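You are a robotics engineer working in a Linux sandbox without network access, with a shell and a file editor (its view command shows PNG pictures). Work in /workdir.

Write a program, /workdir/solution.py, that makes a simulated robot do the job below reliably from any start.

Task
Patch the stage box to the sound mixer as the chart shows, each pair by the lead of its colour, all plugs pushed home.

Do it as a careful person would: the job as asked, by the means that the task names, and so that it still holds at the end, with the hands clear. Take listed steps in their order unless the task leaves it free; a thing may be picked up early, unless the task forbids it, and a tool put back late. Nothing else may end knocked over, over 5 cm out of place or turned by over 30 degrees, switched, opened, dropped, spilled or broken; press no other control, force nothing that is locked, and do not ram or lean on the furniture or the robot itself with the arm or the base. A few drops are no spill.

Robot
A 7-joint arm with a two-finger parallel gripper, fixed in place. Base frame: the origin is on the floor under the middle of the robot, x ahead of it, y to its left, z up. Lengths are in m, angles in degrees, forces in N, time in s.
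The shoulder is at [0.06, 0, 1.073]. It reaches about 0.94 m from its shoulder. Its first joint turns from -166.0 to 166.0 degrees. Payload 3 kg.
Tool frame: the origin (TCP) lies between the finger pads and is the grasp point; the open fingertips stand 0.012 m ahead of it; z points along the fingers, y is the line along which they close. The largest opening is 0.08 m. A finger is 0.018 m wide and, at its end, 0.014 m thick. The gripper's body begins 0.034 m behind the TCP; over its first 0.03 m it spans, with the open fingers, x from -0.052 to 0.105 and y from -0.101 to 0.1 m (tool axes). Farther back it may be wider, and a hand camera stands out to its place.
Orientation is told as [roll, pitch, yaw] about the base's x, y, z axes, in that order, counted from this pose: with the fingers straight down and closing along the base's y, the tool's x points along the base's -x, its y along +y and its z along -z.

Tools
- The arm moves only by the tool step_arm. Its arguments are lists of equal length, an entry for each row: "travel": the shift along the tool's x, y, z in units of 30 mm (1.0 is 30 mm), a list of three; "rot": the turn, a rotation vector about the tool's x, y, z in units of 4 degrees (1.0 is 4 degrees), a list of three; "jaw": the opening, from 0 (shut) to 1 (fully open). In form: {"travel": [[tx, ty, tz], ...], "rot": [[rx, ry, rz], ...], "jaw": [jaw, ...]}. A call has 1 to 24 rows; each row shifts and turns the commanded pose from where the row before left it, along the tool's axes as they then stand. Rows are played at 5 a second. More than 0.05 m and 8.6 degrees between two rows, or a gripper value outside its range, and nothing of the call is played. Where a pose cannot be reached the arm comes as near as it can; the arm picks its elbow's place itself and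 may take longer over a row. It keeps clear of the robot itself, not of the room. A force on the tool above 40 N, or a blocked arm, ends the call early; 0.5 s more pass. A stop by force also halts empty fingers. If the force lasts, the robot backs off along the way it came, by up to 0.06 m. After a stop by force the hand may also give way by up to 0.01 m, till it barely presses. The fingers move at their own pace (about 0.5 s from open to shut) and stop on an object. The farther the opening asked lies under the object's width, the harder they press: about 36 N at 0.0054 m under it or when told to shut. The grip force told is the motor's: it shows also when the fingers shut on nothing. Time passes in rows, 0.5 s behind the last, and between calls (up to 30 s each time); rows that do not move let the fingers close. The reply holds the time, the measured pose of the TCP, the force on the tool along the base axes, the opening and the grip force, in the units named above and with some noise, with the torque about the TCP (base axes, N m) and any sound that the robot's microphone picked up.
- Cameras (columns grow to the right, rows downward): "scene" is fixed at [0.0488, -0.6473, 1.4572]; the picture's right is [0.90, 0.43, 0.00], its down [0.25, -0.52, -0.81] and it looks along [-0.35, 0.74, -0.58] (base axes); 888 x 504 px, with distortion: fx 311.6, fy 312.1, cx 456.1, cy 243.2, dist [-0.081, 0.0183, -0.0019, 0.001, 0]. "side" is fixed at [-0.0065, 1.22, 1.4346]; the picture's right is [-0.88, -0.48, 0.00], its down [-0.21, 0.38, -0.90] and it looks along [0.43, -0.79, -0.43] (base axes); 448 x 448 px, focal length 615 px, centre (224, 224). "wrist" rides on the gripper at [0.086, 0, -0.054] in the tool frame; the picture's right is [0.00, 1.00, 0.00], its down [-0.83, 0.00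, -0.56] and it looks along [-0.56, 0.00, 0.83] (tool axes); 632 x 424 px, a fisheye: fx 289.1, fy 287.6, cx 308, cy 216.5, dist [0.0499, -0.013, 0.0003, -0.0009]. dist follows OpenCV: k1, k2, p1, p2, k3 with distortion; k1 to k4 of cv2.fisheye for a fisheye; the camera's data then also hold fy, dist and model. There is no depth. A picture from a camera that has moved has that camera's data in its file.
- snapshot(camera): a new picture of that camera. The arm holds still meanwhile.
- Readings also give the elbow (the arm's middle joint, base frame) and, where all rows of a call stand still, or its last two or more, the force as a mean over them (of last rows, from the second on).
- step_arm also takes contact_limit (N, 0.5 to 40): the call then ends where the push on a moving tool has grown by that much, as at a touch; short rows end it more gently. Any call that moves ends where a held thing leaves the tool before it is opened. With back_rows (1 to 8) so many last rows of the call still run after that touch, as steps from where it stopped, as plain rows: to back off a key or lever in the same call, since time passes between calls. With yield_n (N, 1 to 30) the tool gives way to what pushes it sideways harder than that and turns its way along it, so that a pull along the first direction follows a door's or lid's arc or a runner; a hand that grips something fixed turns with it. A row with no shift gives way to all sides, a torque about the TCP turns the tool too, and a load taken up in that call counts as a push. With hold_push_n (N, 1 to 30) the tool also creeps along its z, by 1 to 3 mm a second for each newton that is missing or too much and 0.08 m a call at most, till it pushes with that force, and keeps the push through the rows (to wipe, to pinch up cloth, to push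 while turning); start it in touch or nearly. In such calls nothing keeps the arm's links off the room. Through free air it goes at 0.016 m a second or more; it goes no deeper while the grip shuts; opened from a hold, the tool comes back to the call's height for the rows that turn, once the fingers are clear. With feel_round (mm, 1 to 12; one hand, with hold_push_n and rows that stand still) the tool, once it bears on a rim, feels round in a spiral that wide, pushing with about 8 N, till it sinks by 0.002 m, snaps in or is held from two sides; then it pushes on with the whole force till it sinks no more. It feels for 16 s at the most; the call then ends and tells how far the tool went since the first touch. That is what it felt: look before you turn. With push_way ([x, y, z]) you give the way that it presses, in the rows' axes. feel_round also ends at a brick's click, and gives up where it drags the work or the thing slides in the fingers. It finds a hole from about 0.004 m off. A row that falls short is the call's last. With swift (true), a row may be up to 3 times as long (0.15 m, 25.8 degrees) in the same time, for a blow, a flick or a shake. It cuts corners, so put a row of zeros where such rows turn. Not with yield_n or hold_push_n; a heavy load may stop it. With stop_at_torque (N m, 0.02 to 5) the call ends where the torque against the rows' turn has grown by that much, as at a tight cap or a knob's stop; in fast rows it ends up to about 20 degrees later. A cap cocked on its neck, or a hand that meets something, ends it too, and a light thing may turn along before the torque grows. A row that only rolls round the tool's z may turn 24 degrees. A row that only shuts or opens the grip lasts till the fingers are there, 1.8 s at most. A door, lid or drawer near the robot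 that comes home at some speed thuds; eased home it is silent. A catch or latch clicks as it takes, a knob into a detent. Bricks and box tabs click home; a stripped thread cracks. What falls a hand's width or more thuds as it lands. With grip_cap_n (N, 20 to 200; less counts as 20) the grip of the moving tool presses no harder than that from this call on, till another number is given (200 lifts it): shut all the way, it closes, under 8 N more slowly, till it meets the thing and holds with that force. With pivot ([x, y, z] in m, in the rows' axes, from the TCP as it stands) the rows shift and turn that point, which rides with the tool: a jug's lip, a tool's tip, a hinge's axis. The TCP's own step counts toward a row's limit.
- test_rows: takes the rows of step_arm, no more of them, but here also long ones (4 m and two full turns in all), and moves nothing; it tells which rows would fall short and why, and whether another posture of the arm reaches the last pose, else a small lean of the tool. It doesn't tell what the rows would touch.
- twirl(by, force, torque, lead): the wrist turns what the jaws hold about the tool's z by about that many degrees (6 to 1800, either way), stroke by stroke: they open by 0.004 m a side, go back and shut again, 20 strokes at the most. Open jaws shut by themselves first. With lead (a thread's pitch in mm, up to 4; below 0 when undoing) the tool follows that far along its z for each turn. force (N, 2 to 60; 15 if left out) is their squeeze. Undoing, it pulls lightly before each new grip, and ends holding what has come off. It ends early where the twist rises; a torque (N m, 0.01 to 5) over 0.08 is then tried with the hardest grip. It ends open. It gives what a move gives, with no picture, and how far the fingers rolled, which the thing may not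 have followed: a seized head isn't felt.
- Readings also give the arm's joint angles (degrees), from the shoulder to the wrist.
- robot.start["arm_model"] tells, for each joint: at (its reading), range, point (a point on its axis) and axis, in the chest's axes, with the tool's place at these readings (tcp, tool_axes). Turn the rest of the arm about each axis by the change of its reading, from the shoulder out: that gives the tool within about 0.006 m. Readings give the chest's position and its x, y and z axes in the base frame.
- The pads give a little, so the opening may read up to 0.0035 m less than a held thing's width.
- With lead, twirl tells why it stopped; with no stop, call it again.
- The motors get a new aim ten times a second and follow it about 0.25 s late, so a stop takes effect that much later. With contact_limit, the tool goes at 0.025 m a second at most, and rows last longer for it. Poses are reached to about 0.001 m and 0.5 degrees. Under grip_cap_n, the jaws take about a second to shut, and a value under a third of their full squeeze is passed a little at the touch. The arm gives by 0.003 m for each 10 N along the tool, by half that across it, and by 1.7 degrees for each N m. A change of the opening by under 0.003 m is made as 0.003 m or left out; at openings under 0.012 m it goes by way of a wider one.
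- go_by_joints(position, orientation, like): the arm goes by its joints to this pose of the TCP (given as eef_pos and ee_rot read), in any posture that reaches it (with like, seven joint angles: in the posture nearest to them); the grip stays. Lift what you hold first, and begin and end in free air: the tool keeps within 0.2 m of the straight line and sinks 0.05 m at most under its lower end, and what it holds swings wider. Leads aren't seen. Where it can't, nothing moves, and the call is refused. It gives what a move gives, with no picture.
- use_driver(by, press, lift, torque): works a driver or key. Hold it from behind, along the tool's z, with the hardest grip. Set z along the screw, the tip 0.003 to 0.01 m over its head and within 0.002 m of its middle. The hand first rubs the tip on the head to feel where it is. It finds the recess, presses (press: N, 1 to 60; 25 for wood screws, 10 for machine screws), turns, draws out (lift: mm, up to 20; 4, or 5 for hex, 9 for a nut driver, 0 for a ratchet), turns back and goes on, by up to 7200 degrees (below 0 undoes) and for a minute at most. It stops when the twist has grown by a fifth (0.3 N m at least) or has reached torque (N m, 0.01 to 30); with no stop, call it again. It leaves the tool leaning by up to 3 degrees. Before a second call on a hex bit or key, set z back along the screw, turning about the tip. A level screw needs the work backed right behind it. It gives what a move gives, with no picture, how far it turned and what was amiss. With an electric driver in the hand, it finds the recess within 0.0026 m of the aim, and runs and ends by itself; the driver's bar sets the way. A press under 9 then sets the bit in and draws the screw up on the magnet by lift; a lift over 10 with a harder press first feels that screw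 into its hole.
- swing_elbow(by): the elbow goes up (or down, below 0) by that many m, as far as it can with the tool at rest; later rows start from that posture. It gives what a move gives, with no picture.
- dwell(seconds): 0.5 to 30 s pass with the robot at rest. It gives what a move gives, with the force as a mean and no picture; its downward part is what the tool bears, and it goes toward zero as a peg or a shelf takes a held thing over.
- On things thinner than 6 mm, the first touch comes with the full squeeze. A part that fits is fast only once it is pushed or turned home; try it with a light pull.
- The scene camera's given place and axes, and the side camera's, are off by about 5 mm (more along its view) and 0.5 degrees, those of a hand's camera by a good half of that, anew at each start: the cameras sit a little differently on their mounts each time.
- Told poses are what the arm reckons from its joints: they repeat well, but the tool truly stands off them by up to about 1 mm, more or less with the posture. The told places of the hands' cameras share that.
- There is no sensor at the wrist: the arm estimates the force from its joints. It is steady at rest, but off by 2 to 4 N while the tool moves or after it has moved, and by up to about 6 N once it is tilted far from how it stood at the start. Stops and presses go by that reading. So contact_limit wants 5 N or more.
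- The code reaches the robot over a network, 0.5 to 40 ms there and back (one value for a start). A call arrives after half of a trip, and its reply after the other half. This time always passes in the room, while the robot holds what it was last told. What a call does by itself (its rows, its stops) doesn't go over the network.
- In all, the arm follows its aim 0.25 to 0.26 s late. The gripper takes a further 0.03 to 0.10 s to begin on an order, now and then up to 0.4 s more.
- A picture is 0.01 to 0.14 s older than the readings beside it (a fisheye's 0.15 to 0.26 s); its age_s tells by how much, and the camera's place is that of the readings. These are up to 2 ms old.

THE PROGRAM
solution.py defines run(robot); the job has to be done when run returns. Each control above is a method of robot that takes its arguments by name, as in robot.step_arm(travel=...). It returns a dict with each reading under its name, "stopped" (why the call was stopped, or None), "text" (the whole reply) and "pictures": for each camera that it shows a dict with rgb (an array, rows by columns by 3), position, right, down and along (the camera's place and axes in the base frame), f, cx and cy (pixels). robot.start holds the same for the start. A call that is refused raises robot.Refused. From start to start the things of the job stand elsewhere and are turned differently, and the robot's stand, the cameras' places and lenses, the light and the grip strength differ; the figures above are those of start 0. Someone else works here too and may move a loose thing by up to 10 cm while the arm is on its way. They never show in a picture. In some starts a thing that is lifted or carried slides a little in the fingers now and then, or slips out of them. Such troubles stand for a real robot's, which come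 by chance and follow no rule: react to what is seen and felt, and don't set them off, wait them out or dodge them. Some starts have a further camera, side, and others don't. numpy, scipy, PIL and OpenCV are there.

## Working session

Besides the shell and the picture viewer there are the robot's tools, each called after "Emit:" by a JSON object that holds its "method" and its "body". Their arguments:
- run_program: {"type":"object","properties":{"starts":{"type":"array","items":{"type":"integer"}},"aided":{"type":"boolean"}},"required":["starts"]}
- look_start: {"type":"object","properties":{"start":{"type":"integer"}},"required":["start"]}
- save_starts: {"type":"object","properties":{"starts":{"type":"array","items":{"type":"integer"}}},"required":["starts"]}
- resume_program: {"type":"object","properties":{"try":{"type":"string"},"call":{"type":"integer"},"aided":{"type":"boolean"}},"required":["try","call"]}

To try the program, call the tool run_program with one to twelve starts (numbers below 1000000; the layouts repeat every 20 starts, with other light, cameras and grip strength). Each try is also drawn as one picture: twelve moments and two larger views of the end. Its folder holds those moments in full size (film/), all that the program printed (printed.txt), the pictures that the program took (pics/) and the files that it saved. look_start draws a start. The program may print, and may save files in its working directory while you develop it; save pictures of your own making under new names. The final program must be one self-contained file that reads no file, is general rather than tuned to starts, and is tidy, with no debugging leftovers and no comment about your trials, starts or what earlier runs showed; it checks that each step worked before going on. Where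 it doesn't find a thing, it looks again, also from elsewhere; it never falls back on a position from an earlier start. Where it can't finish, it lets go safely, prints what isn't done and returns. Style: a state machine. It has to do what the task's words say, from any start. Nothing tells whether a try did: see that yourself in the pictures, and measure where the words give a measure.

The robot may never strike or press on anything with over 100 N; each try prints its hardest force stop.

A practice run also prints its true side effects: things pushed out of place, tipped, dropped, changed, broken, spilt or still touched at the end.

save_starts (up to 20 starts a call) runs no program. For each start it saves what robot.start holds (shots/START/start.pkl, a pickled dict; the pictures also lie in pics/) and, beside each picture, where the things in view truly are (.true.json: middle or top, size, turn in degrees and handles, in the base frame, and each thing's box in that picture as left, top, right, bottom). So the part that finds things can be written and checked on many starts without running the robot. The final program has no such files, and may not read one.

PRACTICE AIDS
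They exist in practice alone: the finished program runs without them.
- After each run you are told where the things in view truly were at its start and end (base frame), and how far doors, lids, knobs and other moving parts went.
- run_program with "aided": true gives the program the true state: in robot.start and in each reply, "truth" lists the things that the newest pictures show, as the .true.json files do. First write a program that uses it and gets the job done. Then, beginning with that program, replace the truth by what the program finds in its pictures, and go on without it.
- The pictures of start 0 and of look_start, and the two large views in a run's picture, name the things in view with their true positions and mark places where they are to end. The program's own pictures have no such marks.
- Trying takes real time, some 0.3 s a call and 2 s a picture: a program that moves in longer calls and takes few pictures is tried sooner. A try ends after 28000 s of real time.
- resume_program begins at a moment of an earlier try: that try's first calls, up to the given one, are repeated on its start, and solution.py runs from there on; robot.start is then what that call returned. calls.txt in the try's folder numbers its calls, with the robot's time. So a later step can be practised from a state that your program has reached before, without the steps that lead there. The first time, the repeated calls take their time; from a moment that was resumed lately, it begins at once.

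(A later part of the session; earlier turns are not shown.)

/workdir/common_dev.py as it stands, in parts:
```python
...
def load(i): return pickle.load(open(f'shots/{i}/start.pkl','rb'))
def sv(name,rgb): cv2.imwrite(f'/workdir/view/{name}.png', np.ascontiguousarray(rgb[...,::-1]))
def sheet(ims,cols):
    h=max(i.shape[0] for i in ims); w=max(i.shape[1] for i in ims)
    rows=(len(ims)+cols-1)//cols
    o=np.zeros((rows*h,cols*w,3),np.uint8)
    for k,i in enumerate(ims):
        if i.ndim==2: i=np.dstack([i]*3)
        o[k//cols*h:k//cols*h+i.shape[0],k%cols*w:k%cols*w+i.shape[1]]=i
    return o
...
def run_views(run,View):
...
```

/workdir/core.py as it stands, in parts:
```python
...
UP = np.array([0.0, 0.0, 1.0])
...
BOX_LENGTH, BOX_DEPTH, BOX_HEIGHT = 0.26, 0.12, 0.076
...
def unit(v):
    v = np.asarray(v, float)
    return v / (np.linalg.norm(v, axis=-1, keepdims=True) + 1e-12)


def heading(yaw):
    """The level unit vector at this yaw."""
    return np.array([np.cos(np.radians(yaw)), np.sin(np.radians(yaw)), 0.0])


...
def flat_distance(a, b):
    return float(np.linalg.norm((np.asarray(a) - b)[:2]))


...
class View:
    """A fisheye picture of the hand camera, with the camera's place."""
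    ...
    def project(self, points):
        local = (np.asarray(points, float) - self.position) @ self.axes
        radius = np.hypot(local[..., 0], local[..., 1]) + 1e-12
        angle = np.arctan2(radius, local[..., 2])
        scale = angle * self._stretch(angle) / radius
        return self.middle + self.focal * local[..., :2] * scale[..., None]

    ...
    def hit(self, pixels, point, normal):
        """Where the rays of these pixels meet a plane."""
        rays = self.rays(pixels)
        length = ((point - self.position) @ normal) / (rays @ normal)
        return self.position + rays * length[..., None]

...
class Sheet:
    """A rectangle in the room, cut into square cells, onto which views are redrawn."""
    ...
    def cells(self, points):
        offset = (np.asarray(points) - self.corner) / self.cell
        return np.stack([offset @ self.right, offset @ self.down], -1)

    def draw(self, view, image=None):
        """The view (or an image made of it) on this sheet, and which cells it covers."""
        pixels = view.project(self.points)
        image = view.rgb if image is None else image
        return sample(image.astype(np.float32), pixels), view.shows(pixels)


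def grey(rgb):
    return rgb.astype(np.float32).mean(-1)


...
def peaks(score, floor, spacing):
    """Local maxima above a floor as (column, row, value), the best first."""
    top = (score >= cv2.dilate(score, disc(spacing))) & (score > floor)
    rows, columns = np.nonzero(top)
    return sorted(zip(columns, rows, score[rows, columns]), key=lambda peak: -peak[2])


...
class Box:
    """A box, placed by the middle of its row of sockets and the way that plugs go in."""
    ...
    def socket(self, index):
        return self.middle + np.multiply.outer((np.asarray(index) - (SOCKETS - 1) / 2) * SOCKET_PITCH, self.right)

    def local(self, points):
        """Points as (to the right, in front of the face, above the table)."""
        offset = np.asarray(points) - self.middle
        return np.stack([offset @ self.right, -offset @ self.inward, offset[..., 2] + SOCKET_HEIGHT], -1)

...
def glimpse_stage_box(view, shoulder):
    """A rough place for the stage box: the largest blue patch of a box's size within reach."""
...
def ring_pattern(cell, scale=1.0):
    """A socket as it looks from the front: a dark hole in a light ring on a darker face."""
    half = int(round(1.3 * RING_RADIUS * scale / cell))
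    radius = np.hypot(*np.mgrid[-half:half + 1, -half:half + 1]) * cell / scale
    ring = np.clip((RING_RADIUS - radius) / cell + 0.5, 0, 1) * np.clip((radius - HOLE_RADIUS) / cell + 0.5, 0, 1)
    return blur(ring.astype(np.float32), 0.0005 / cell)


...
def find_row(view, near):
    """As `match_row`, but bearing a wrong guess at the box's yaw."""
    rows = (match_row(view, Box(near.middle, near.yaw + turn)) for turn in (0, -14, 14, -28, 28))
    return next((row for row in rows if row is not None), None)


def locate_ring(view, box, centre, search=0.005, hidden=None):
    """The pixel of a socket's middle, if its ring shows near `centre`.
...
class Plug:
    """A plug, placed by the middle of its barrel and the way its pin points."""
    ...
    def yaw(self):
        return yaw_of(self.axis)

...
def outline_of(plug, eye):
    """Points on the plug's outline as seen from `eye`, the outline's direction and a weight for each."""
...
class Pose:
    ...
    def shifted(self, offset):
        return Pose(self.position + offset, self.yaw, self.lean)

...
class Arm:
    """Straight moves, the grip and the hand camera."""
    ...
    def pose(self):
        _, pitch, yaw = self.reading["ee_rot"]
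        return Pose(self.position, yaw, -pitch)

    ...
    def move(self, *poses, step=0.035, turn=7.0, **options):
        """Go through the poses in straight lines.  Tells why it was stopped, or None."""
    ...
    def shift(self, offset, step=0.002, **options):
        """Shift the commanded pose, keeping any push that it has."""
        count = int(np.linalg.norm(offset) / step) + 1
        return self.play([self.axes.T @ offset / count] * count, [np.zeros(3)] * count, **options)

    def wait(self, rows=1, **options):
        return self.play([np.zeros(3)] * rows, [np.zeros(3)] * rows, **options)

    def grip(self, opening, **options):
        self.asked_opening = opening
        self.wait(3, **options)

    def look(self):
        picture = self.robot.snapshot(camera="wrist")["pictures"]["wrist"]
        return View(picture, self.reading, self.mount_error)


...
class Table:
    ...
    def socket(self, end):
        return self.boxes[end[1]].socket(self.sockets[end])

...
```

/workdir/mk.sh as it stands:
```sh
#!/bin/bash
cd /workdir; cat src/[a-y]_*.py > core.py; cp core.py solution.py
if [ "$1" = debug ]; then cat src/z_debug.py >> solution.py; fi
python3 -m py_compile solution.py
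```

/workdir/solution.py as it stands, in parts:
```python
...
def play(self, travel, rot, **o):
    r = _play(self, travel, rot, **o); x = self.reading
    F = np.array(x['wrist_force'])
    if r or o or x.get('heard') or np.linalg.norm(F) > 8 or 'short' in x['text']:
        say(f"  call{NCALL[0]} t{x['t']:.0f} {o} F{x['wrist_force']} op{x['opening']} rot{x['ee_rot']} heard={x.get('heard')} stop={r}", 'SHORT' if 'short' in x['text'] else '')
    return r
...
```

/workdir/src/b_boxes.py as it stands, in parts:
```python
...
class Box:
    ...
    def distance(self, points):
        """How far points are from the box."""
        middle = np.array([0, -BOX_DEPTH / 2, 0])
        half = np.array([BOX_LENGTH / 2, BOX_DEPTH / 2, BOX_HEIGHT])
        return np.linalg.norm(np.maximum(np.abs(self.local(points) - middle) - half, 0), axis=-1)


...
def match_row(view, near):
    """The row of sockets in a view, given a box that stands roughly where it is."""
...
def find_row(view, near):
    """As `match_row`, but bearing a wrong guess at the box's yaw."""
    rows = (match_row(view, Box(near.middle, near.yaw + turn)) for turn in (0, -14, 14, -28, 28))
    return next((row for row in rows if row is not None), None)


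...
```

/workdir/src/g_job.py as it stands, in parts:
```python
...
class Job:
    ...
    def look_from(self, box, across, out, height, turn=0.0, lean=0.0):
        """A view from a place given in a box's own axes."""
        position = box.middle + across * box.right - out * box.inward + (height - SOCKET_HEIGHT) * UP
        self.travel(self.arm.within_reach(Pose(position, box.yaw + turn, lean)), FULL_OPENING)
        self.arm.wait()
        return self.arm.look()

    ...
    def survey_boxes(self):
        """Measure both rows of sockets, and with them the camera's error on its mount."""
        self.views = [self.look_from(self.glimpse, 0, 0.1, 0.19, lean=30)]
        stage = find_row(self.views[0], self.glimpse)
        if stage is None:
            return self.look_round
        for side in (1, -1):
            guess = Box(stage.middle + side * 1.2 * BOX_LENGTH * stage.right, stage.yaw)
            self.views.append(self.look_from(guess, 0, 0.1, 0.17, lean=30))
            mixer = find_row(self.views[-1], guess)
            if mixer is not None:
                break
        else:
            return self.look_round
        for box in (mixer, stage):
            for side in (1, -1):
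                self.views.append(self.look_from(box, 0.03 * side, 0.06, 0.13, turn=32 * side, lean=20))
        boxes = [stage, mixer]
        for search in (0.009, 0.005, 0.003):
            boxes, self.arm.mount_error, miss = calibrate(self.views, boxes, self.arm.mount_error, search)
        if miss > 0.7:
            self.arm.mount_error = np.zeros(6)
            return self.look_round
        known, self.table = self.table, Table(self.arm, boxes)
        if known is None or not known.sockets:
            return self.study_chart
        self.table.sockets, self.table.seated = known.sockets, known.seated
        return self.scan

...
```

View /workdir/view/a.png

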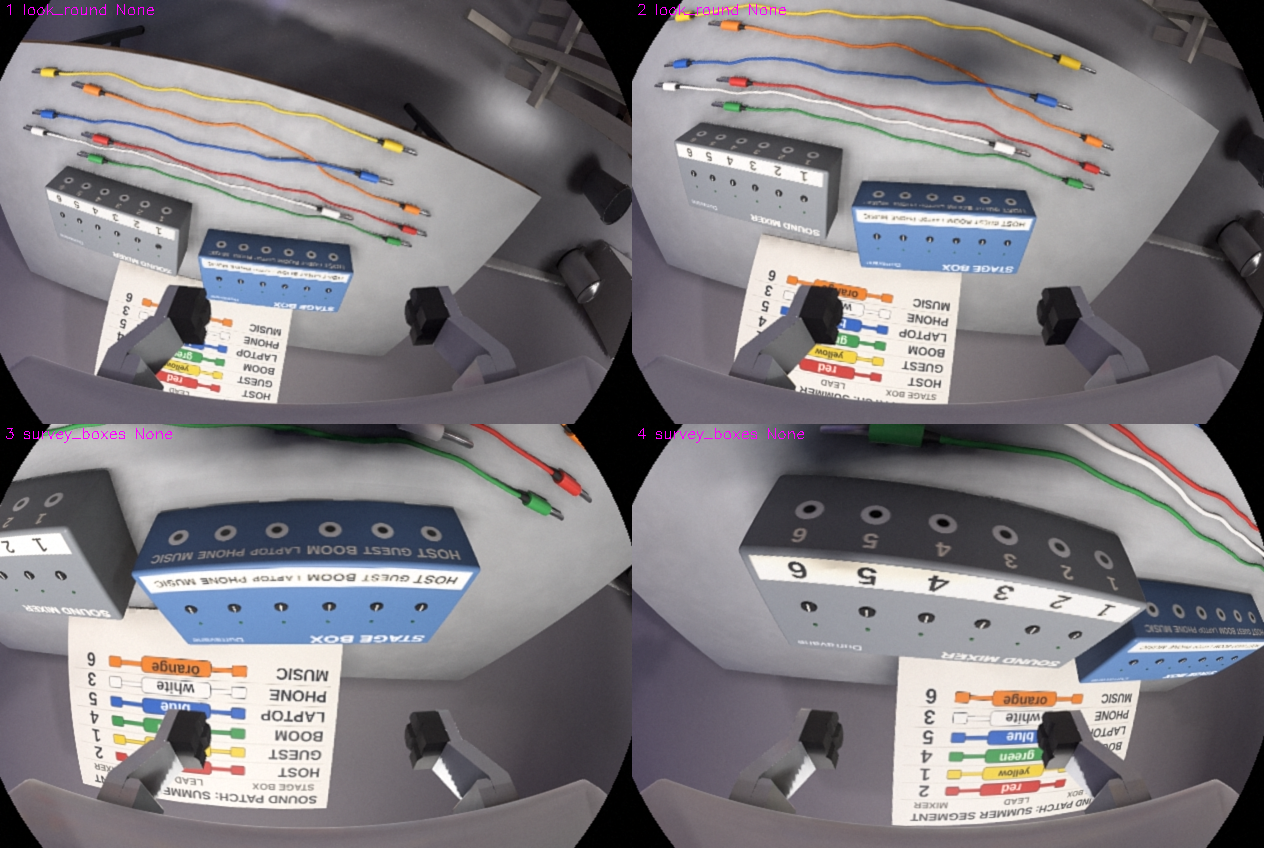

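```bash
cd /workdir && cat > t6.py <<'E'
from common_dev import *
from core import *
L,V=run_views('007',View)
g=glimpse_stage_box(V[2],np.array([.06,0,1.073])); print(g)
st=find_row(V[3],g); print(st)
near=Box(st.middle+1.2*BOX_LENGTH*st.right,st.yaw); view=V[4]; ims=[]
for turn in (0,-14):
    near=Box(near.middle,st.yaw+turn)
    sheet_ = Sheet(near.middle, near.right, -UP, 0.7, 0.3, 0.001)
    image, covered = sheet_.draw(view, grey(view.rgb))
    score = np.zeros(image.shape, np.float32)
    for scale in (0.7, 0.83, 1.0, 1.2, 1.45):
        pattern = ring_pattern(sheet_.cell, scale)
        half = len(pattern) // 2
        inner = score[half:-half, half:-half]
        np.maximum(inner, cv2.matchTemplate(image, pattern, cv2.TM_CCOEFF_NORMED), out=inner)
    found = peaks(score * covered, 0.68, 8)
    print([(int(f[0]),int(f[1]),round(float(f[2]),2)) for f in found[:16]])
E
python3 t6.py; grep -h -m3 -i "short" runs/007_start3/calls.txt | head -3
```

```text
Box(middle=array([0.48563109, 0.71353496, 0.788     ]), yaw=53.615649000318214)
Box(middle=array([0.45742509, 0.67006557, 0.77644168]), yaw=54.76658562889849)
[(100, 149, 0.94), (60, 149, 0.94), (21, 149, 0.93), (228, 220, 0.86), (179, 209, 0.82), (284, 234, 0.78), (421, 230, 0.75), (140, 149, 0.74), (284, 202, 0.72), (506, 248, 0.7)]
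[(484, 210, 0.82), (416, 212, 0.77), (276, 210, 0.7), (58, 195, 0.68)]
```

```bash
cd /workdir && python3 - <<'E'
s=open('/workdir/src/b_boxes.py').read()
s=s.replace('''    """As `match_row`, but bearing a wrong guess at the box's yaw."""
    rows = (match_row(view, Box(near.middle, near.yaw + turn)) for turn in (0, -14, 14, -28, 28))''','''    """As `match_row`, but bearing a wrong guess at the box's yaw and distance."""
    rows = (match_row(view, Box(near.middle + shift * near.inward, near.yaw + turn))
            for turn in (0, -14, 14, -28, 28) for shift in (0, -0.05, 0.05))''')
open('/workdir/src/b_boxes.py','w').write(s)
s=open('/workdir/src/g_job.py').read()
s=s.replace("self.look_from(self.glimpse, 0, 0.1, 0.19, lean=30)","self.look_from(self.glimpse, 0, 0.13, 0.18, lean=30)").replace("self.look_from(guess, 0, 0.1, 0.17, lean=30)","self.look_from(guess, 0, 0.12, 0.16, lean=30)")
open('/workdir/src/g_job.py','w').write(s)
E
./mk.sh debug
```

```text
(no output)
```

Emit:
{"method": "run_program", "body": {"starts": [3], "aided": true}}

```text
start 3: the program ran to its end; ended at 810 s after 576 calls; force stops 0; side effects: pb yellow a on the floor; pb yellow b on the floor; picture: runs/008_start3/film.png
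truly, at the start (base frame, m): red lead middle [0.422, 0.549, 0.743]; red plug middle [0.224, 0.761, 0.747], turned -137.0 degrees; red plug middle [0.621, 0.339, 0.747], turned 44.0 degrees; yellow lead middle [0.416, 0.385, 0.743]; yellow plug middle [0.204, 0.583, 0.747], turned -135.0 degrees; yellow plug middle [0.628, 0.188, 0.747], turned 51.0 degrees; green lead middle [0.459, 0.566, 0.743]; green plug middle [0.258, 0.775, 0.747], turned -137.0 degrees; green plug middle [0.661, 0.358, 0.747], turned 45.0 degrees; blue lead middle [0.475, 0.431, 0.744]; blue plug middle [0.255, 0.62, 0.747], turned 44.0 degrees; blue plug middle [0.689, 0.236, 0.747], turned -132.0 degrees; white lead middle [0.539, 0.449, 0.743]; white plug middle [0.339, 0.659, 0.747], turned 53.0 degrees; white plug middle [0.74, 0.24, 0.747], turned 56.0 degrees; orange lead middle [0.387, 0.49, 0.743]
truly, at the end (base frame, m): red lead middle [0.388, 0.523, 0.758]; red plug middle [0.368, 0.718, 0.78], turned -34.0 degrees; red plug middle [0.6, 0.468, 0.78], turned 137.0 degrees; yellow lead middle [0.195, 0.42, 0.003]; yellow plug middle [0.381, 0.198, 0.007], turned 45.0 degrees; yellow plug middle [-0.008, 0.62, 0.007], turned -102.0 degrees; green lead middle [0.45, 0.474, 0.756]; green plug middle [0.432, 0.669, 0.78], turned -38.0 degrees; green plug middle [0.658, 0.413, 0.78], turned 137.0 degrees; blue lead middle [0.487, 0.417, 0.759]; blue plug middle [0.466, 0.648, 0.78], turned -33.0 degrees; blue plug middle [0.684, 0.383, 0.78], turned -47.0 degrees; white lead middle [0.482, 0.414, 0.756]; white plug middle [0.501, 0.629, 0.78], turned 143.0 degrees; white plug middle [0.626, 0.437, 0.78], turned -48.0 degrees; orange lead middle [0.508, 0.396, 0.762]
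Not done: the yellow lead is not home in the stage box.
Not done: the yellow lead is not home in the mixer.
pio0 moy1 moy1 moy1 mow0 piw0 mor1 pir1 pib0 piw1 pig0! pig0! mog0 mog1 pig1 pib1 pir0 pio1 pig0 | pics 144 calls 576 cpu 31
```

View /workdir/runs/008_start3/film.png

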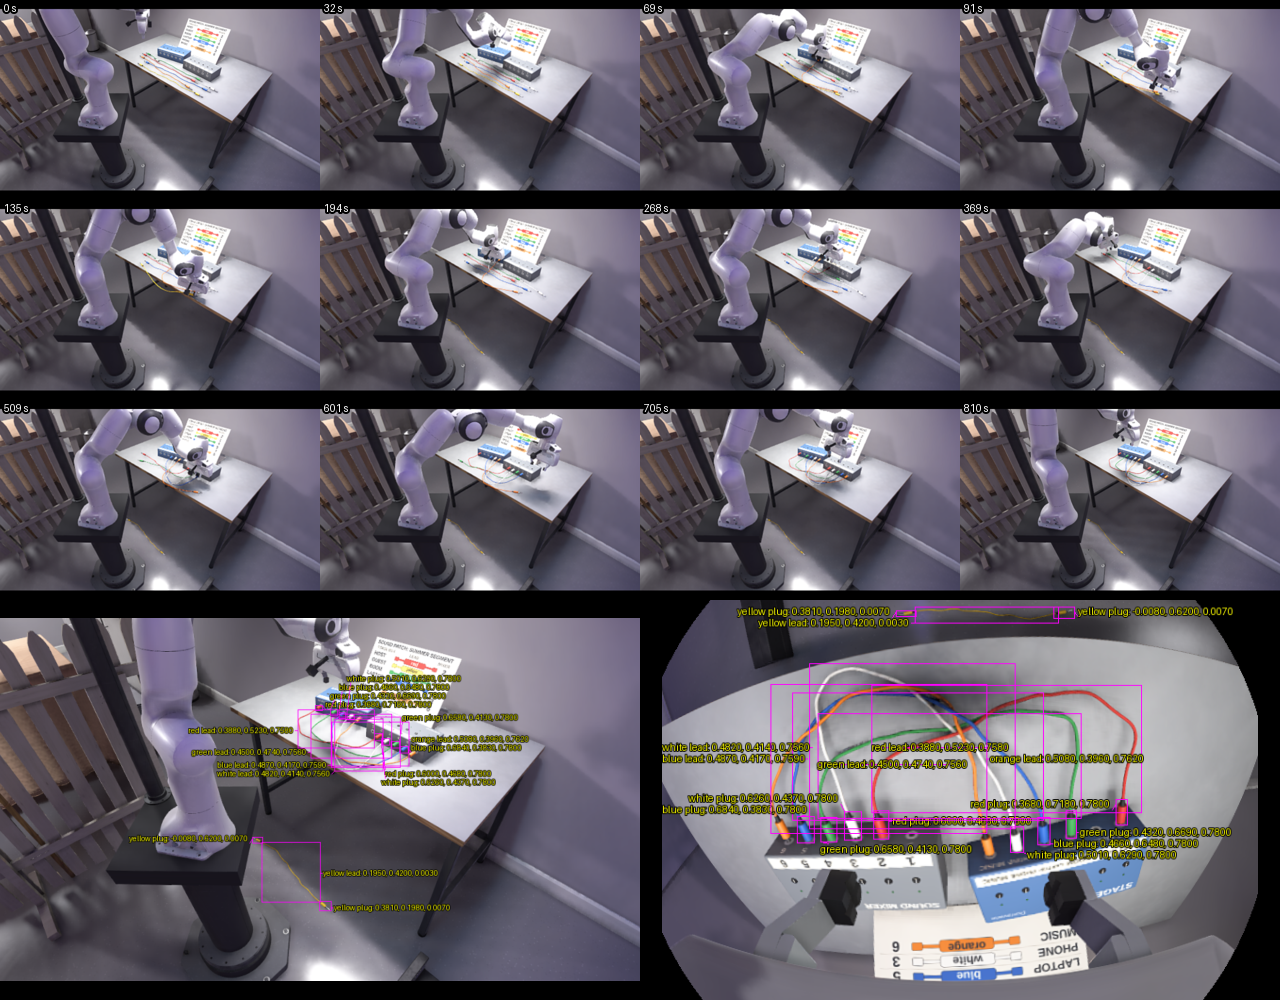

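```bash
cd /workdir && grep -v "^  pic" runs/008_start3/trace.txt | head -75 | cut -c1-230
```

```text
look_round None call0 t0
survey_boxes None call4 t4
   [Box(middle=array([0.4545, 0.6658, 0.7809]), yaw=np.float64(54.962247868311096)), Box(middle=array([0.6446, 0.4307, 0.7809]), yaw=np.float64(43.098472942484975))] [-1.0, 2.0, -6.3] [ 0.0609  0.2903 -0.1711]
study_chart None call29 t28
   {('red', 0): 0, ('red', 1): 1, ('yellow', 0): 1, ('yellow', 1): 0, ('green', 0): 2, ('green', 1): 3, ('blue', 0): 3, ('blue', 1): 4, ('white', 0): 4, ('white', 1): 2, ('orange', 0): 5, ('orange', 1): 5}
scan  call33 t32
   r1:0.98(198,76,-80) r0:0.96(-361,118,93) o0:0.98(-336,159,95) o1:0.93(223,158,-93) y0:1.00(-234,244,97) y1:0.99(322,166,-82) g0:0.96(-350,83,92) g1:0.96(209,34,-87) b0:0.99(-231,182,95) b1:0.98(323,89,-79) w0:1.00(-208,91,87) w
choose  call39 t39
pick_up ('orange', 0) call39 t39
  fit orange d[1.2, -0.0, -3.1] yaw-1.0 slope-2.2 z0.7448 s0.97
  call44 t48 {'contact_limit': 9} F[1.2, 0.6, 1.1] op0.0284 rot[0.1, -1.8, 134.0] heard=None stop=None 
  call45 t50 {'grip_cap_n': 200} F[1.2, 0.7, 1.3] op0.0125 rot[0.1, -1.8, 134.0] heard=None stop=None 
  fit orange d[0.3, -0.3, -2.0] yaw-0.0 slope-1.3 z0.8300 s0.96
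carry ('orange', 0) call47 t51
aim ('orange', 0) call49 t57
  fit orange d[0.7, -0.1, -0.7] yaw0.3 slope1.2 z0.7797 s0.93
  held [-2.6, -0.5, 11.7] [-0.9994  0.0057  0.0347] hole [0.2, -0.1, -0.1]
insert ('orange', 0) call52 t60
  depth -2.5
  call53 t63 {'contact_limit': 10} F[-3.1, 1.4, -2.9] op0.0125 rot[0.2, -1.4, 54.8] heard=None stop=None 
  depth 9.5
  depth 9.5
  depth 9.5
  call54 t64 {'contact_limit': 30} F[-7.2, -7.6, -0.7] op0.0125 rot[0.2, -1.4, 54.8] heard=None stop=None 
  depth 24.3
  call55 t67 {'contact_limit': 30} F[-8.1, -11.4, 0.4] op0.0125 rot[0.1, -1.2, 54.8] heard=None stop=None 
release ('orange', 0) call55 t67
  fit orange d[0.0, -1.8, 0.0] yaw0.4 slope-0.0 z0.7809 s0.95
scan  call58 t71
   r1:0.98(199,76,-87) r0:0.96(-361,118,93) o1:1.00(297,154,-64) y0:1.00(-225,244,85) y1:0.99(323,166,-75) g0:0.96(-351,82,94) g1:0.95(209,34,-86) b0:0.98(-228,182,88) b1:0.97(323,86,-76) w0:1.00(-209,90,82) w1:0.95(352,47,-84)
choose  call65 t78
move_aside ('yellow', 1) call65 t78
  fit yellow d[-0.7, 0.3, -2.1] yaw0.2 slope-2.4 z0.7458 s0.98
  call70 t86 {'contact_limit': 9} F[0.7, 0.4, 0.6] op0.044 rot[-0.2, -10.1, 55.1] heard=None stop=None 
  call71 t87 {'grip_cap_n': 20} F[0.8, 0.5, 0.5] op0.029 rot[-0.2, -10.1, 55.1] heard=None stop=None 
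  call72 t88 {} F[1.3, -0.2, -0.2] op0.0101 rot[0.1, -10.0, 55.0] heard=None stop=stopped in row 2: the held thing left the tool; the commanded pose is now the measured one 
let_go ('yellow', 1) call72 t88
scan  call74 t91
   r1:0.97(199,78,-85) r0:0.96(-362,118,93) o1:0.99(297,155,-61) y0:1.00(-228,242,83) y1:0.99(320,166,-71) g0:0.96(-350,82,93) g1:0.95(209,34,-88) b0:0.99(-228,182,87) b1:0.97(323,85,-78) w0:1.00(-207,90,84) w1:0.95(352,47,-82)
choose  call81 t98
move_aside ('yellow', 1) call81 t98
  fit yellow d[0.7, 0.8, -1.4] yaw-1.4 slope-2.6 z0.7465 s0.99
  call86 t107 {'contact_limit': 9} F[1.0, 0.6, 1.3] op0.0436 rot[0.2, -10.0, 59.5] heard=None stop=None 
  call87 t109 {'grip_cap_n': 20} F[0.8, -0.4, 0.4] op0.0293 rot[-0.2, -10.2, 59.6] heard=None stop=None 
  call89 t114 {'contact_limit': 7} F[1.0, 1.2, 0.2] op0.0293 rot[-0.2, -10.0, 49.5] heard=None stop=None 
let_go ('yellow', 1) call89 t114
scan  call91 t116
   r0:0.96(-362,118,93) r1:0.96(199,77,-88) o1:1.00(299,156,-59) y0:1.00(-229,239,79) y1:0.99(299,199,-73) g0:0.96(-351,82,93) g1:0.95(209,34,-85) b0:0.97(-228,182,88) b1:0.97(323,85,-78) w0:0.97(-208,91,83) w1:0.95(352,47,-84)
choose  call98 t124
move_aside ('yellow', 1) call98 t124
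  fit yellow d[0.7, 1.2, -3.2] yaw-1.0 slope-2.0 z0.7447 s0.96
  call103 t132 {'contact_limit': 9} F[0.2, 0.8, -0.7] op0.0451 rot[0.0, 0.0, 59.0] heard=None stop=None 
  call104 t135 {'grip_cap_n': 20} F[0.3, 0.8, -0.6] op0.0293 rot[0.0, 0.0, 59.0] heard=None stop=None 
  call106 t140 {'contact_limit': 7} F[2.3, -0.2, -0.4] op0.029 rot[0.1, 0.1, 46.7] heard=None stop=None 
let_go ('yellow', 1) call106 t140
  call107 t141 {} F[1.4, 0.3, 0.2] op0.0411 rot[0.2, 0.1, 46.7] heard=thud, thud stop=None 
scan  call108 t142
   r0:0.96(-362,118,93) r1:0.94(198,77,-87) o1:1.00(299,156,-59) g0:0.96(-351,82,95) g1:0.94(209,34,-87) b0:0.97(-228,183,86) b1:0.97(323,86,-77) w0:0.98(-207,95,101) w1:0.95(352,47,-84)
choose  call115 t149
move_aside ('white', 0) call115 t149
  fit white d[0.6, -4.4, -2.3] yaw-5.1 slope-4.6 z0.7456 s0.99
  call120 t156 {'contact_limit': 9} F[-0.4, -0.8, 2.1] op0.0451 rot[0.3, -0.1, 42.1] heard=None stop=None 
  call121 t159 {'grip_cap_n': 20} F[-0.5, -0.9, 2.3] op0.029 rot[0.3, -0.1, 42.1] heard=None stop=None 
  call123 t165 {'contact_limit': 7} F[2.3, -0.3, -0.1] op0.029 rot[0.1, 0.2, 52.4] heard=None stop=None 
let_go ('white', 0) call123 t165
scan  call125 t167
   r0:0.97(-362,119,93) r1:0.96(199,78,-87) o1:1.00(298,156,-59) g0:0.96(-351,83,93) g1:0.95(210,34,-85) b1:0.97(323,86,-77) b0:0.96(-229,184,94) w0:1.00(-128,161,111) w1:0.93(411,41,-89)
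choose  call132 t174
pick_up ('white', 0) call132 t174
  fit white d[0.0, -1.4, -0.4] yaw2.4 slope-1.4 z0.7475 s0.79
  call137 t183 {'contact_limit': 9} F[2.4, 0.0, -0.2] op0.0277 rot[-0.1, -2.9, 152.3] heard=None stop=None 
  call138 t185 {'grip_cap_n': 200} F[1.0, -0.1, 0.9] op0.0128 rot[0.3, -2.7, 152.3] heard=None stop=None 
  fit white d[-0.2, -0.2, -0.9] yaw-0.2 slope-2.9 z0.8301 s0.96
carry ('white', 0) call140 t186
aim ('white', 0) call142 t192
```

```bash
cd /workdir && grep -v "^  pic" runs/008_start3/trace.txt | awk '/^insert/,/^scan/' | grep -v "^scan" | cut -c1-150 | sed -e "s/{'contact_limit': /{/" | tail -n +11 | awk '!(/depth/ && $0==p){print} {p=$0}' | head -70; python3 - <<'E'
from common_dev import *
from core import *
L,V=run_views('008',View)
T=[l for l in L[1:] if 'table' in l][-1]['table']
B=[Box(*b) for b in T['boxes']]
seen={}
for l in L[1:]:
    for x in l['truth'] or []:
        if 'plug' in x['name'] and abs(x['centre'][2]-.78)<.002:
            for b in B:
                q=b.local(np.array(x['centre']))
                if abs(q[0])<.11 and abs(q[1])<.03: seen[x['name'],B.index(b) if False else id(b)]=np.round(q*1000,1)
print([(k[0],v.tolist()) for k,v in seen.items()])
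E
```

```text
  fit orange d[0.0, -1.8, 0.0] yaw0.4 slope-0.0 z0.7809 s0.95
insert ('white', 0) call145 t195
  depth -2.6
  call146 t198 {10} F[-2.1, -2.4, -3.4] op0.0128 rot[-0.2, -3.6, 54.4] heard=None stop=None 
  depth 9.7
  call147 t200 {30} F[-9.2, -10.8, 1.0] op0.0128 rot[0.1, -3.7, 54.7] heard=None stop=None 
  depth 23.3
  call148 t202 {30} F[-7.9, -10.3, 0.3] op0.0128 rot[0.1, -3.6, 54.7] heard=snap stop=None 
release ('white', 0) call148 t202
  fit white d[3.6, -1.8, 0.0] yaw0.5 slope-1.6 z0.7809 s0.92
insert ('red', 1) call188 t257
  depth -3.3
  call189 t260 {10} F[-0.1, -0.3, -2.3] op0.0128 rot[0.1, -1.2, 44.2] heard=None stop=None 
  depth 8.3
  call190 t262 {30} F[-7.6, -7.4, -0.9] op0.0128 rot[0.2, -1.2, 44.2] heard=None stop=None 
  depth 24.3
  call191 t265 {30} F[-6.5, -8.4, -0.2] op0.0128 rot[0.2, -1.2, 43.9] heard=None stop=None 
release ('red', 1) call191 t265
  fit red d[0.8, 0.4, -2.5] yaw-0.1 slope-1.2 z0.7784 s0.96
insert ('blue', 0) call214 t294
  depth -3.0
  call215 t297 {10} F[-1.2, -3.8, -0.3] op0.0125 rot[0.2, -0.3, 54.7] heard=None stop=None 
  depth 8.7
  call216 t299 {30} F[-3.4, -7.7, -2.0] op0.0128 rot[0.2, -0.1, 54.9] heard=None stop=None 
  depth 23.8
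  call217 t301 {30} F[-9.3, -12.7, -2.3] op0.0125 rot[0.0, 0.1, 55.2] heard=None stop=None 
release ('blue', 0) call217 t301
  fit blue d[-1.0, -1.9, -0.9] yaw0.4 slope-1.4 z0.7800 s0.92
insert ('white', 1) call240 t332
  depth -3.1
  call241 t335 {10} F[-1.9, -2.3, -4.1] op0.0128 rot[0.3, -4.1, 43.3] heard=None stop=None 
  depth 8.0
  call242 t337 {30} F[-10.2, -6.7, 2.6] op0.0128 rot[0.3, -3.9, 43.3] heard=None stop=None 
  depth 24.5
  call243 t339 {30} F[-14.0, -11.0, 4.0] op0.0128 rot[0.3, -3.7, 43.3] heard=None stop=None 
release ('white', 1) call243 t339
  fit white d[-4.6, 0.6, 1.2] yaw0.2 slope2.4 z0.7821 s0.90
insert ('green', 1) call320 t454
  depth -3.3
  call321 t458 {10} F[0.5, -1.1, -2.1] op0.0128 rot[-0.1, -3.8, 43.1] heard=None stop=None 
  depth 8.5
  call322 t459 {30} F[-8.0, -5.2, 0.4] op0.0128 rot[0.0, -3.7, 43.3] heard=None stop=None 
  depth 24.0
  call323 t462 {30} F[-6.3, -6.5, -0.5] op0.0128 rot[0.0, -3.6, 43.2] heard=snap stop=None 
release ('green', 1) call323 t462
  fit green d[2.6, 0.6, -2.5] yaw-0.5 slope-0.9 z0.7785 s0.95
insert ('blue', 1) call361 t510
  depth -3.8
  call362 t513 {10} F[0.0, -1.0, -3.0] op0.0125 rot[0.4, -2.8, 43.3] heard=None stop=stopped in row 14: the force on the tool changed
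  depth 6.2
  call363 t515 {30} F[-6.2, -9.4, 0.1] op0.0128 rot[0.1, -2.6, 43.2] heard=None stop=None 
  depth 22.7
  call364 t518 {30} F[-9.1, -10.4, -2.6] op0.0128 rot[0.1, -2.3, 43.2] heard=None stop=None 
release ('blue', 1) call364 t518
  fit blue d[0.3, 0.2, -1.6] yaw0.6 slope-0.4 z0.7793 s0.92
insert ('red', 0) call402 t571
  depth -2.4
  call403 t574 {10} F[0.4, 0.3, -2.4] op0.0125 rot[0.0, -1.7, 55.8] heard=None stop=None 
  depth 9.4
  call404 t576 {30} F[-5.1, -9.5, -3.1] op0.0128 rot[0.0, -1.6, 55.9] heard=None stop=None 
  depth 24.5
  call405 t578 {30} F[-8.7, -11.1, -0.9] op0.0128 rot[0.1, -1.4, 55.9] heard=None stop=None 
release ('red', 0) call405 t578
  fit red d[0.7, 0.3, -2.1] yaw0.4 slope-1.2 z0.7788 s0.95
insert ('orange', 1) call443 t628
  depth -2.7
  call444 t632 {10} F[-3.1, -4.1, -0.2] op0.0125 rot[0.1, -1.0, 43.1] heard=None stop=None 
  depth 7.8
  call445 t634 {30} F[-5.8, -5.2, -3.5] op0.0128 rot[0.0, -1.0, 43.1] heard=None stop=None 
  depth 25.2
[('white plug', [59.2, 3.5, 39.1]), ('red plug', [-57.7, 7.1, 39.1]), ('blue plug', [19.6, 8.0, 39.1]), ('white plug', [-17.3, 9.3, 39.1]), ('green plug', [22.1, 2.3, 39.1]), ('blue plug', [61.7, 3.9, 39.1]), ('red plug', [-100.8, 6.9, 39.1]), ('green plug', [-20.3, 10.3, 39.1])]
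```

```bash
cd /workdir && sed -n '53,58p' runs/008_start3/calls.txt | cut -c1-300; grep -n "pic" runs/008_start3/trace.txt | head -0; python3 - <<'E'
from common_dev import *
from core import *
L,V=run_views('008',View)
idx=[i for i in range(1,len(L)) if L[i]['state'] in('aim','release')]
ims=[]
for i in idx[:10]+idx[-10:]:
    v=V[i]; z=4
    y0=200 if L[i]['state']=='aim' else 130
    im=cv2.resize(v.rgb[y0+50:y0+190,268:348],None,fx=2,fy=2,interpolation=cv2.INTER_CUBIC)
    g,p,_=L[i]['fits'][-1]
    for q in (v.project(outline_of(Plug(**p),v.position)[0])-[268,y0+50]+.5)*2-.5: cv2.circle(im,(int(q[0]*16),int(q[1]*16)),10,(255,0,255),-1,shift=4)
    cv2.putText(im,f"{i}",(4,14),0,0.5,(255,0,255)); ims.append(im)
sv('a',sheet(ims,10))
E
```

```text
53 62.7 s step_arm
54 64.4 s step_arm
55 67.0 s step_arm
56 69.1 s step_arm
57 70.6 s step_arm
58 70.7 s snapshot
```

View /workdir/view/a.png

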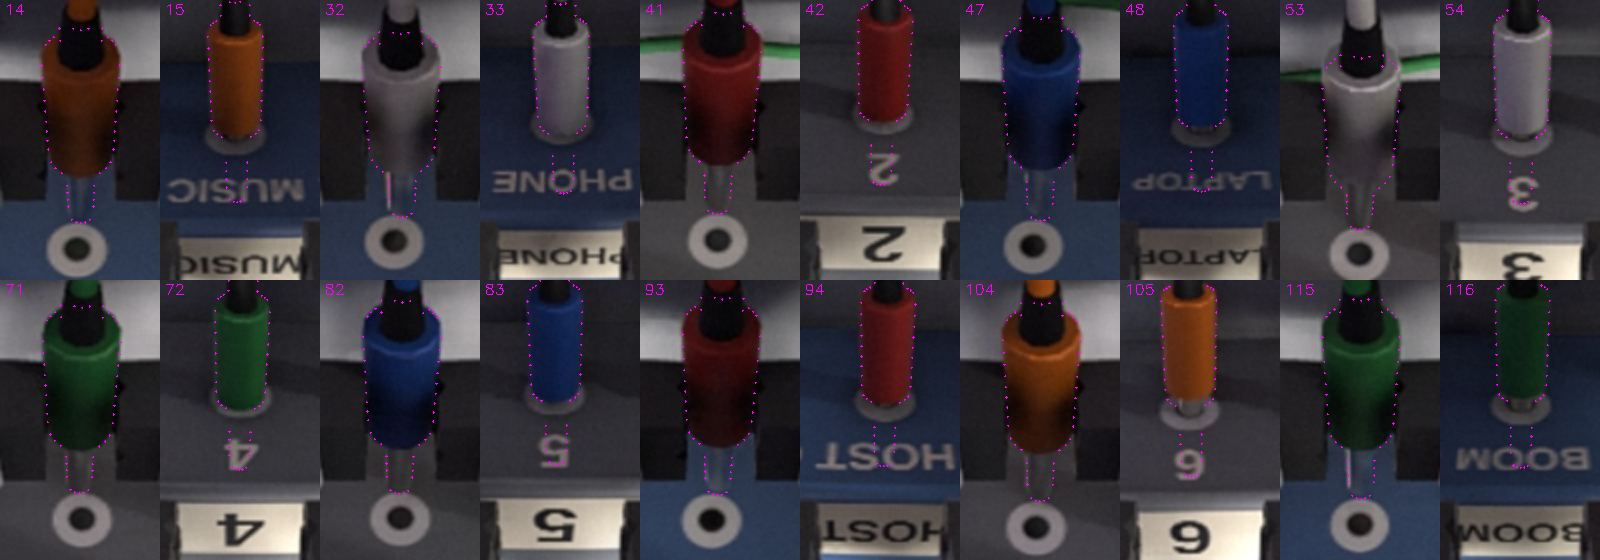

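```bash
cd /workdir && python3 - <<'E'
from common_dev import *
from core import *
L,V=run_views('008',View)
idx=[i for i in range(1,len(L)) if L[i]['state']=='move_aside' and 'fits' in L[i]]
ims=[]
for i in idx[:6]:
    v=V[i]; g,p,_=L[i]['fits'][-1]; p=Plug(**p)
    c=v.hit(v.project(p.centre),np.array([0,0,.7475]),UP); ax=heading(p.yaw)
    t=v.position-c; t=unit(t-(t@ax)*ax); dn=np.cross(ax,t)
    s=Sheet(c+0.005*ax,ax,dn,0.096,0.022,0.000125)
    im=np.clip(s.draw(v)[0]*1.3,0,255).astype(np.uint8)
    for a in range(-40,51,5):
        x=int(s.cells(c+a*.001*ax)[0]); cv2.line(im,(x,0),(x,14 if a%10==0 else 7),(255,0,255))
    for a in (-7,7):
        y=int(s.cells(c+a*.001*dn)[1]); im[y,::6]=(255,0,255)
    ims.append(im)
    T=[x for x in L[i]['truth'] if x['name']==p.colour+' plug']
    print(i,[ (np.round((np.array(x['centre'])-c)@ax*1000,1),np.round((np.array(x['centre'])-c)@np.cross(UP,ax)*1000,1),x['centre'][2],x['size']) for x in T if flat_distance(x['centre'],c)<.03])
sv('a',sheet(ims,2))
E
```

```text
18 [(np.float64(10.5), np.float64(-2.9), 0.747, [0.014, 0.014, 0.07])]
21 [(np.float64(9.7), np.float64(-1.4), 0.747, [0.014, 0.014, 0.07])]
24 [(np.float64(10.1), np.float64(-2.6), 0.747, [0.014, 0.014, 0.07])]
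27 [(np.float64(10.2), np.float64(1.5), 0.747, [0.014, 0.014, 0.07])]
36 [(np.float64(10.0), np.float64(-1.4), 0.747, [0.014, 0.014, 0.07])]
63 [(np.float64(10.6), np.float64(3.1), 0.747, [0.014, 0.014, 0.07])]
```

View /workdir/view/a.png

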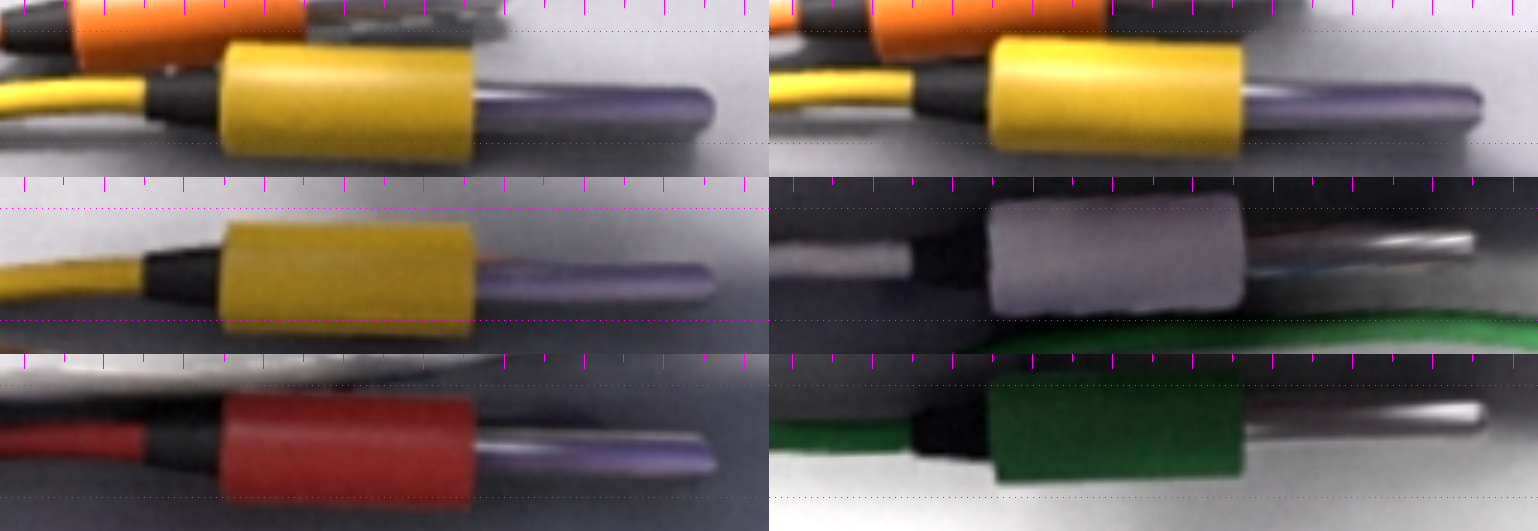

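```bash
cd /workdir && cp core.py solution.py && cat >> solution.py <<'E'

def run(robot):
    arm=Arm.__new__(Arm); arm.robot=robot; arm.reading=robot.start; arm.shoulder=np.array([.06,0,1.073]); arm.asked_opening=0.; arm.mount_error=np.zeros(6); arm.heard=''
    inward=heading(54.96); p0=arm.position
    def rep(n,s=None):
        r=arm.reading; F=np.array(r['wrist_force'])
        print(n,f"adv {(arm.position-p0)@inward*1000:.1f} dz {(arm.position-p0)[2]*1000:.1f} F {-F@inward:.1f} Fz {F[2]} op {r['opening']} grip {r['grip_force']}",r['ee_rot'],r.get('heard'),s)
    arm.look()
    rep('in',arm.shift(0.022*inward,step=0.002))
    for k in range(7):
        rep(k,arm.shift(0.002*inward,step=0.001)); 
    arm.wait(5); rep('wait')
    arm.look()
    arm.grip(0.02); rep('open')
    arm.move(arm.pose.shifted(-0.03*inward),step=0.005); rep('back')
    arm.look()
    arm.grip(0.0095); rep('narrow'); arm.look()
    for k in range(10):
        s=arm.shift(0.002*inward,step=0.001); rep(k,s)
        if s: break
    arm.look()
    arm.shift(-0.006*inward); arm.grip(0.024); arm.move(arm.pose.shifted(0.05*UP)); arm.look()
E
```

```text
(no output)
```

Emit:
{"method": "resume_program", "body": {"try": "008_start3", "call": 52}}

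```text
start 3: the program ran to its end; ended at 92 s after 31 calls; force stops 0; side effects: none; picture: runs/009_start3/film.png
truly, at the start (base frame, m): red lead middle [0.422, 0.549, 0.743]; red plug middle [0.224, 0.761, 0.747], turned -137.0 degrees; red plug middle [0.621, 0.339, 0.747], turned 44.0 degrees; yellow lead middle [0.416, 0.385, 0.743]; yellow plug middle [0.204, 0.583, 0.747], turned -135.0 degrees; yellow plug middle [0.628, 0.188, 0.747], turned 51.0 degrees; green lead middle [0.459, 0.566, 0.743]; green plug middle [0.258, 0.775, 0.747], turned -137.0 degrees; green plug middle [0.661, 0.358, 0.747], turned 45.0 degrees; blue lead middle [0.475, 0.431, 0.744]; blue plug middle [0.255, 0.62, 0.747], turned 44.0 degrees; blue plug middle [0.689, 0.236, 0.747], turned -132.0 degrees; white lead middle [0.539, 0.449, 0.743]; white plug middle [0.339, 0.659, 0.747], turned 53.0 degrees; white plug middle [0.74, 0.24, 0.747], turned 56.0 degrees; orange lead middle [0.387, 0.49, 0.743]
truly, at the end (base frame, m): red lead middle [0.422, 0.549, 0.743]; red plug middle [0.224, 0.761, 0.747], turned -137.0 degrees; red plug middle [0.621, 0.339, 0.747], turned 44.0 degrees; yellow lead middle [0.4, 0.362, 0.742]; yellow plug middle [0.211, 0.578, 0.747], turned -144.0 degrees; yellow plug middle [0.629, 0.187, 0.747], turned 54.0 degrees; green lead middle [0.459, 0.566, 0.743]; green plug middle [0.258, 0.775, 0.747], turned -137.0 degrees; green plug middle [0.661, 0.358, 0.747], turned 45.0 degrees; blue lead middle [0.469, 0.423, 0.744]; blue plug middle [0.256, 0.619, 0.747], turned 50.0 degrees; blue plug middle [0.691, 0.238, 0.747], turned -135.0 degrees; white lead middle [0.539, 0.449, 0.743]; white plug middle [0.339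, 0.659, 0.747], turned 53.0 degrees; white plug middle [0.74, 0.24, 0.747], turned 56.0 degrees; orange lead middle [0.464, 0.388, 0.75]
in adv 19.4 dz -0.6 F 7.6 Fz -1.5 op 0.0125 grip 26.9 [0.2, -1.4, 54.8] None None
0 adv 21.7 dz -0.6 F 5.1 Fz 0.0 op 0.0125 grip 27.0 [0.2, -1.4, 54.8] None None
1 adv 24.0 dz -0.8 F 3.7 Fz -1.5 op 0.0125 grip 27.2 [0.2, -1.5, 54.8] None None
2 adv 25.7 dz -0.7 F 9.0 Fz 1.0 op 0.0125 grip 27.3 [0.2, -1.4, 54.9] None None
3 adv 27.1 dz -0.9 F 11.5 Fz 0.1 op 0.0125 grip 26.1 [0.2, -1.4, 54.9] None None
4 adv 28.0 dz -1.0 F 15.3 Fz 2.5 op 0.0125 grip 27.1 [0.2, -1.3, 54.9] None None
5 adv 30.7 dz -1.1 F 11.3 Fz 1.3 op 0.0125 grip 26.6 [0.2, -1.3, 54.9] None None
6 adv 32.9 dz -0.8 F 11.8 Fz 0.3 op 0.0125 grip 27.1 [0.2, -1.4, 54.9] None None
wait adv 32.9 dz -0.8 F 11.6 Fz 0.3 op 0.0125 grip 27.0 [0.2, -1.3, 54.9] None None
open adv 32.9 dz -0.9 F 1.1 Fz 0.4 op 0.0196 grip 0.1 [0.2, -1.4, 54.9] None None
back adv 6.6 dz 0.0 F 1.2 Fz 1.1 op 0.0196 grip 0.0 [-0.2, -1.7, 54.9] None None
narrow adv 6.6 dz 0.0 F 1.2 Fz 1.0 op 0.009 grip 0.0 [-0.2, -1.7, 54.9] None None
0 adv 7.6 dz -0.2 F 1.1 Fz 0.6 op 0.0092 grip 0.0 [-0.2, -1.6, 54.9] None None
1 adv 7.8 dz -0.1 F 5.6 Fz 0.7 op 0.0092 grip 0.1 [-0.2, -1.4, 54.9] None None
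2 adv 8.5 dz -0.9 F 11.0 Fz 2.8 op 0.0092 grip 0.3 [-0.2, -1.1, 54.9] None None
3 adv 10.7 dz -0.9 F 11.9 Fz 1.4 op 0.0092 grip 0.1 [-0.2, -1.2, 54.9] None None
4 adv 12.0 dz -0.8 F 12.5 Fz 1.8 op 0.0092 grip 0.3 [-0.2, -1.1, 55.0] snap None
5 adv 13.3 dz -1.0 F 16.0 Fz 3.1 op 0.0092 grip 0.2 [-0.2, -1.0, 54.9] None None
6 adv 14.6 dz -0.7 F 19.5 Fz 3.4 op 0.0092 grip 0.1 [-0.2, -0.9, 54.9] None None
7 adv 16.4 dz -0.5 F 23.1 Fz 2.2 op 0.0092 grip 0.1 [-0.2, -0.8, 54.9] None None
8 adv 19.0 dz -0.4 F 20.2 Fz 4.5 op 0.009 grip 0.1 [-0.3, -0.9, 54.9] None None
9 adv 20.7 dz -0.5 F 23.0 Fz 5.1 op 0.0088 grip 0.0 [-0.3, -0.8, 54.8] None None
```

```bash
cd /workdir && ls runs/009_start3/pics/ | grep png | tr '\n' ' '; python3 - <<'E'
from common_dev import *
fs=sorted(glob.glob('runs/009_start3/pics/*wrist.png'))[-6:]
ims=[np.clip(cv2.resize(cv2.imread(f)[170:400,180:440,::-1],None,fx=2,fy=2,interpolation=cv2.INTER_CUBIC)*1.6,0,255).astype(np.uint8) for f in fs]
sv('a',sheet(ims,3))
from core import *
box=Box(np.array([0.4545, 0.6658, 0.7809]),54.96)
from PIL import Image
for f in fs:
    p=json.load(open(f[:-4]+'.json')); p['rgb']=np.array(Image.open(f).convert('RGB'))
    v=View(p,dict(eef_pos=[0,0,0],ee_rot=[0,0,0],opening=.01),np.r_[-.001,.002,-.0063,np.radians([.0609,.2903,-.1711])])
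    o=[]
    for i in range(6):
        px=locate_ring(v,box,box.socket(i),0.008)
        o.append(None if px is None else np.round(box.local(v.hit(px,box.middle,box.inward))*1000,1)[[0,2]].tolist())
    print(o)
E
```

```text
064_wrist.png 076_wrist.png 080_wrist.png 082_wrist.png 095_wrist.png 100_wrist.png [[-100.3, 39.6], [-60.4, 39.9], [-20.3, 39.9], [19.7, 39.9], None, [99.8, 40.4]]
[None, [-59.8, 40.3], [-19.5, 40.4], [20.5, 40.6], None, None]
[[-99.6, 39.8], [-59.6, 40.1], [-19.4, 40.3], [20.5, 40.3], None, None]
[[-99.5, 40.0], [-59.5, 40.3], [-19.3, 40.4], [20.6, 40.5], None, None]
[None, [-55.3, 41.1], [-14.1, 42.0], [25.9, 43.0], None, None]
[[-96.5, 41.0], [-54.6, 42.7], [-13.6, 44.3], [26.2, 45.8], [65.0, 47.3], None]
```

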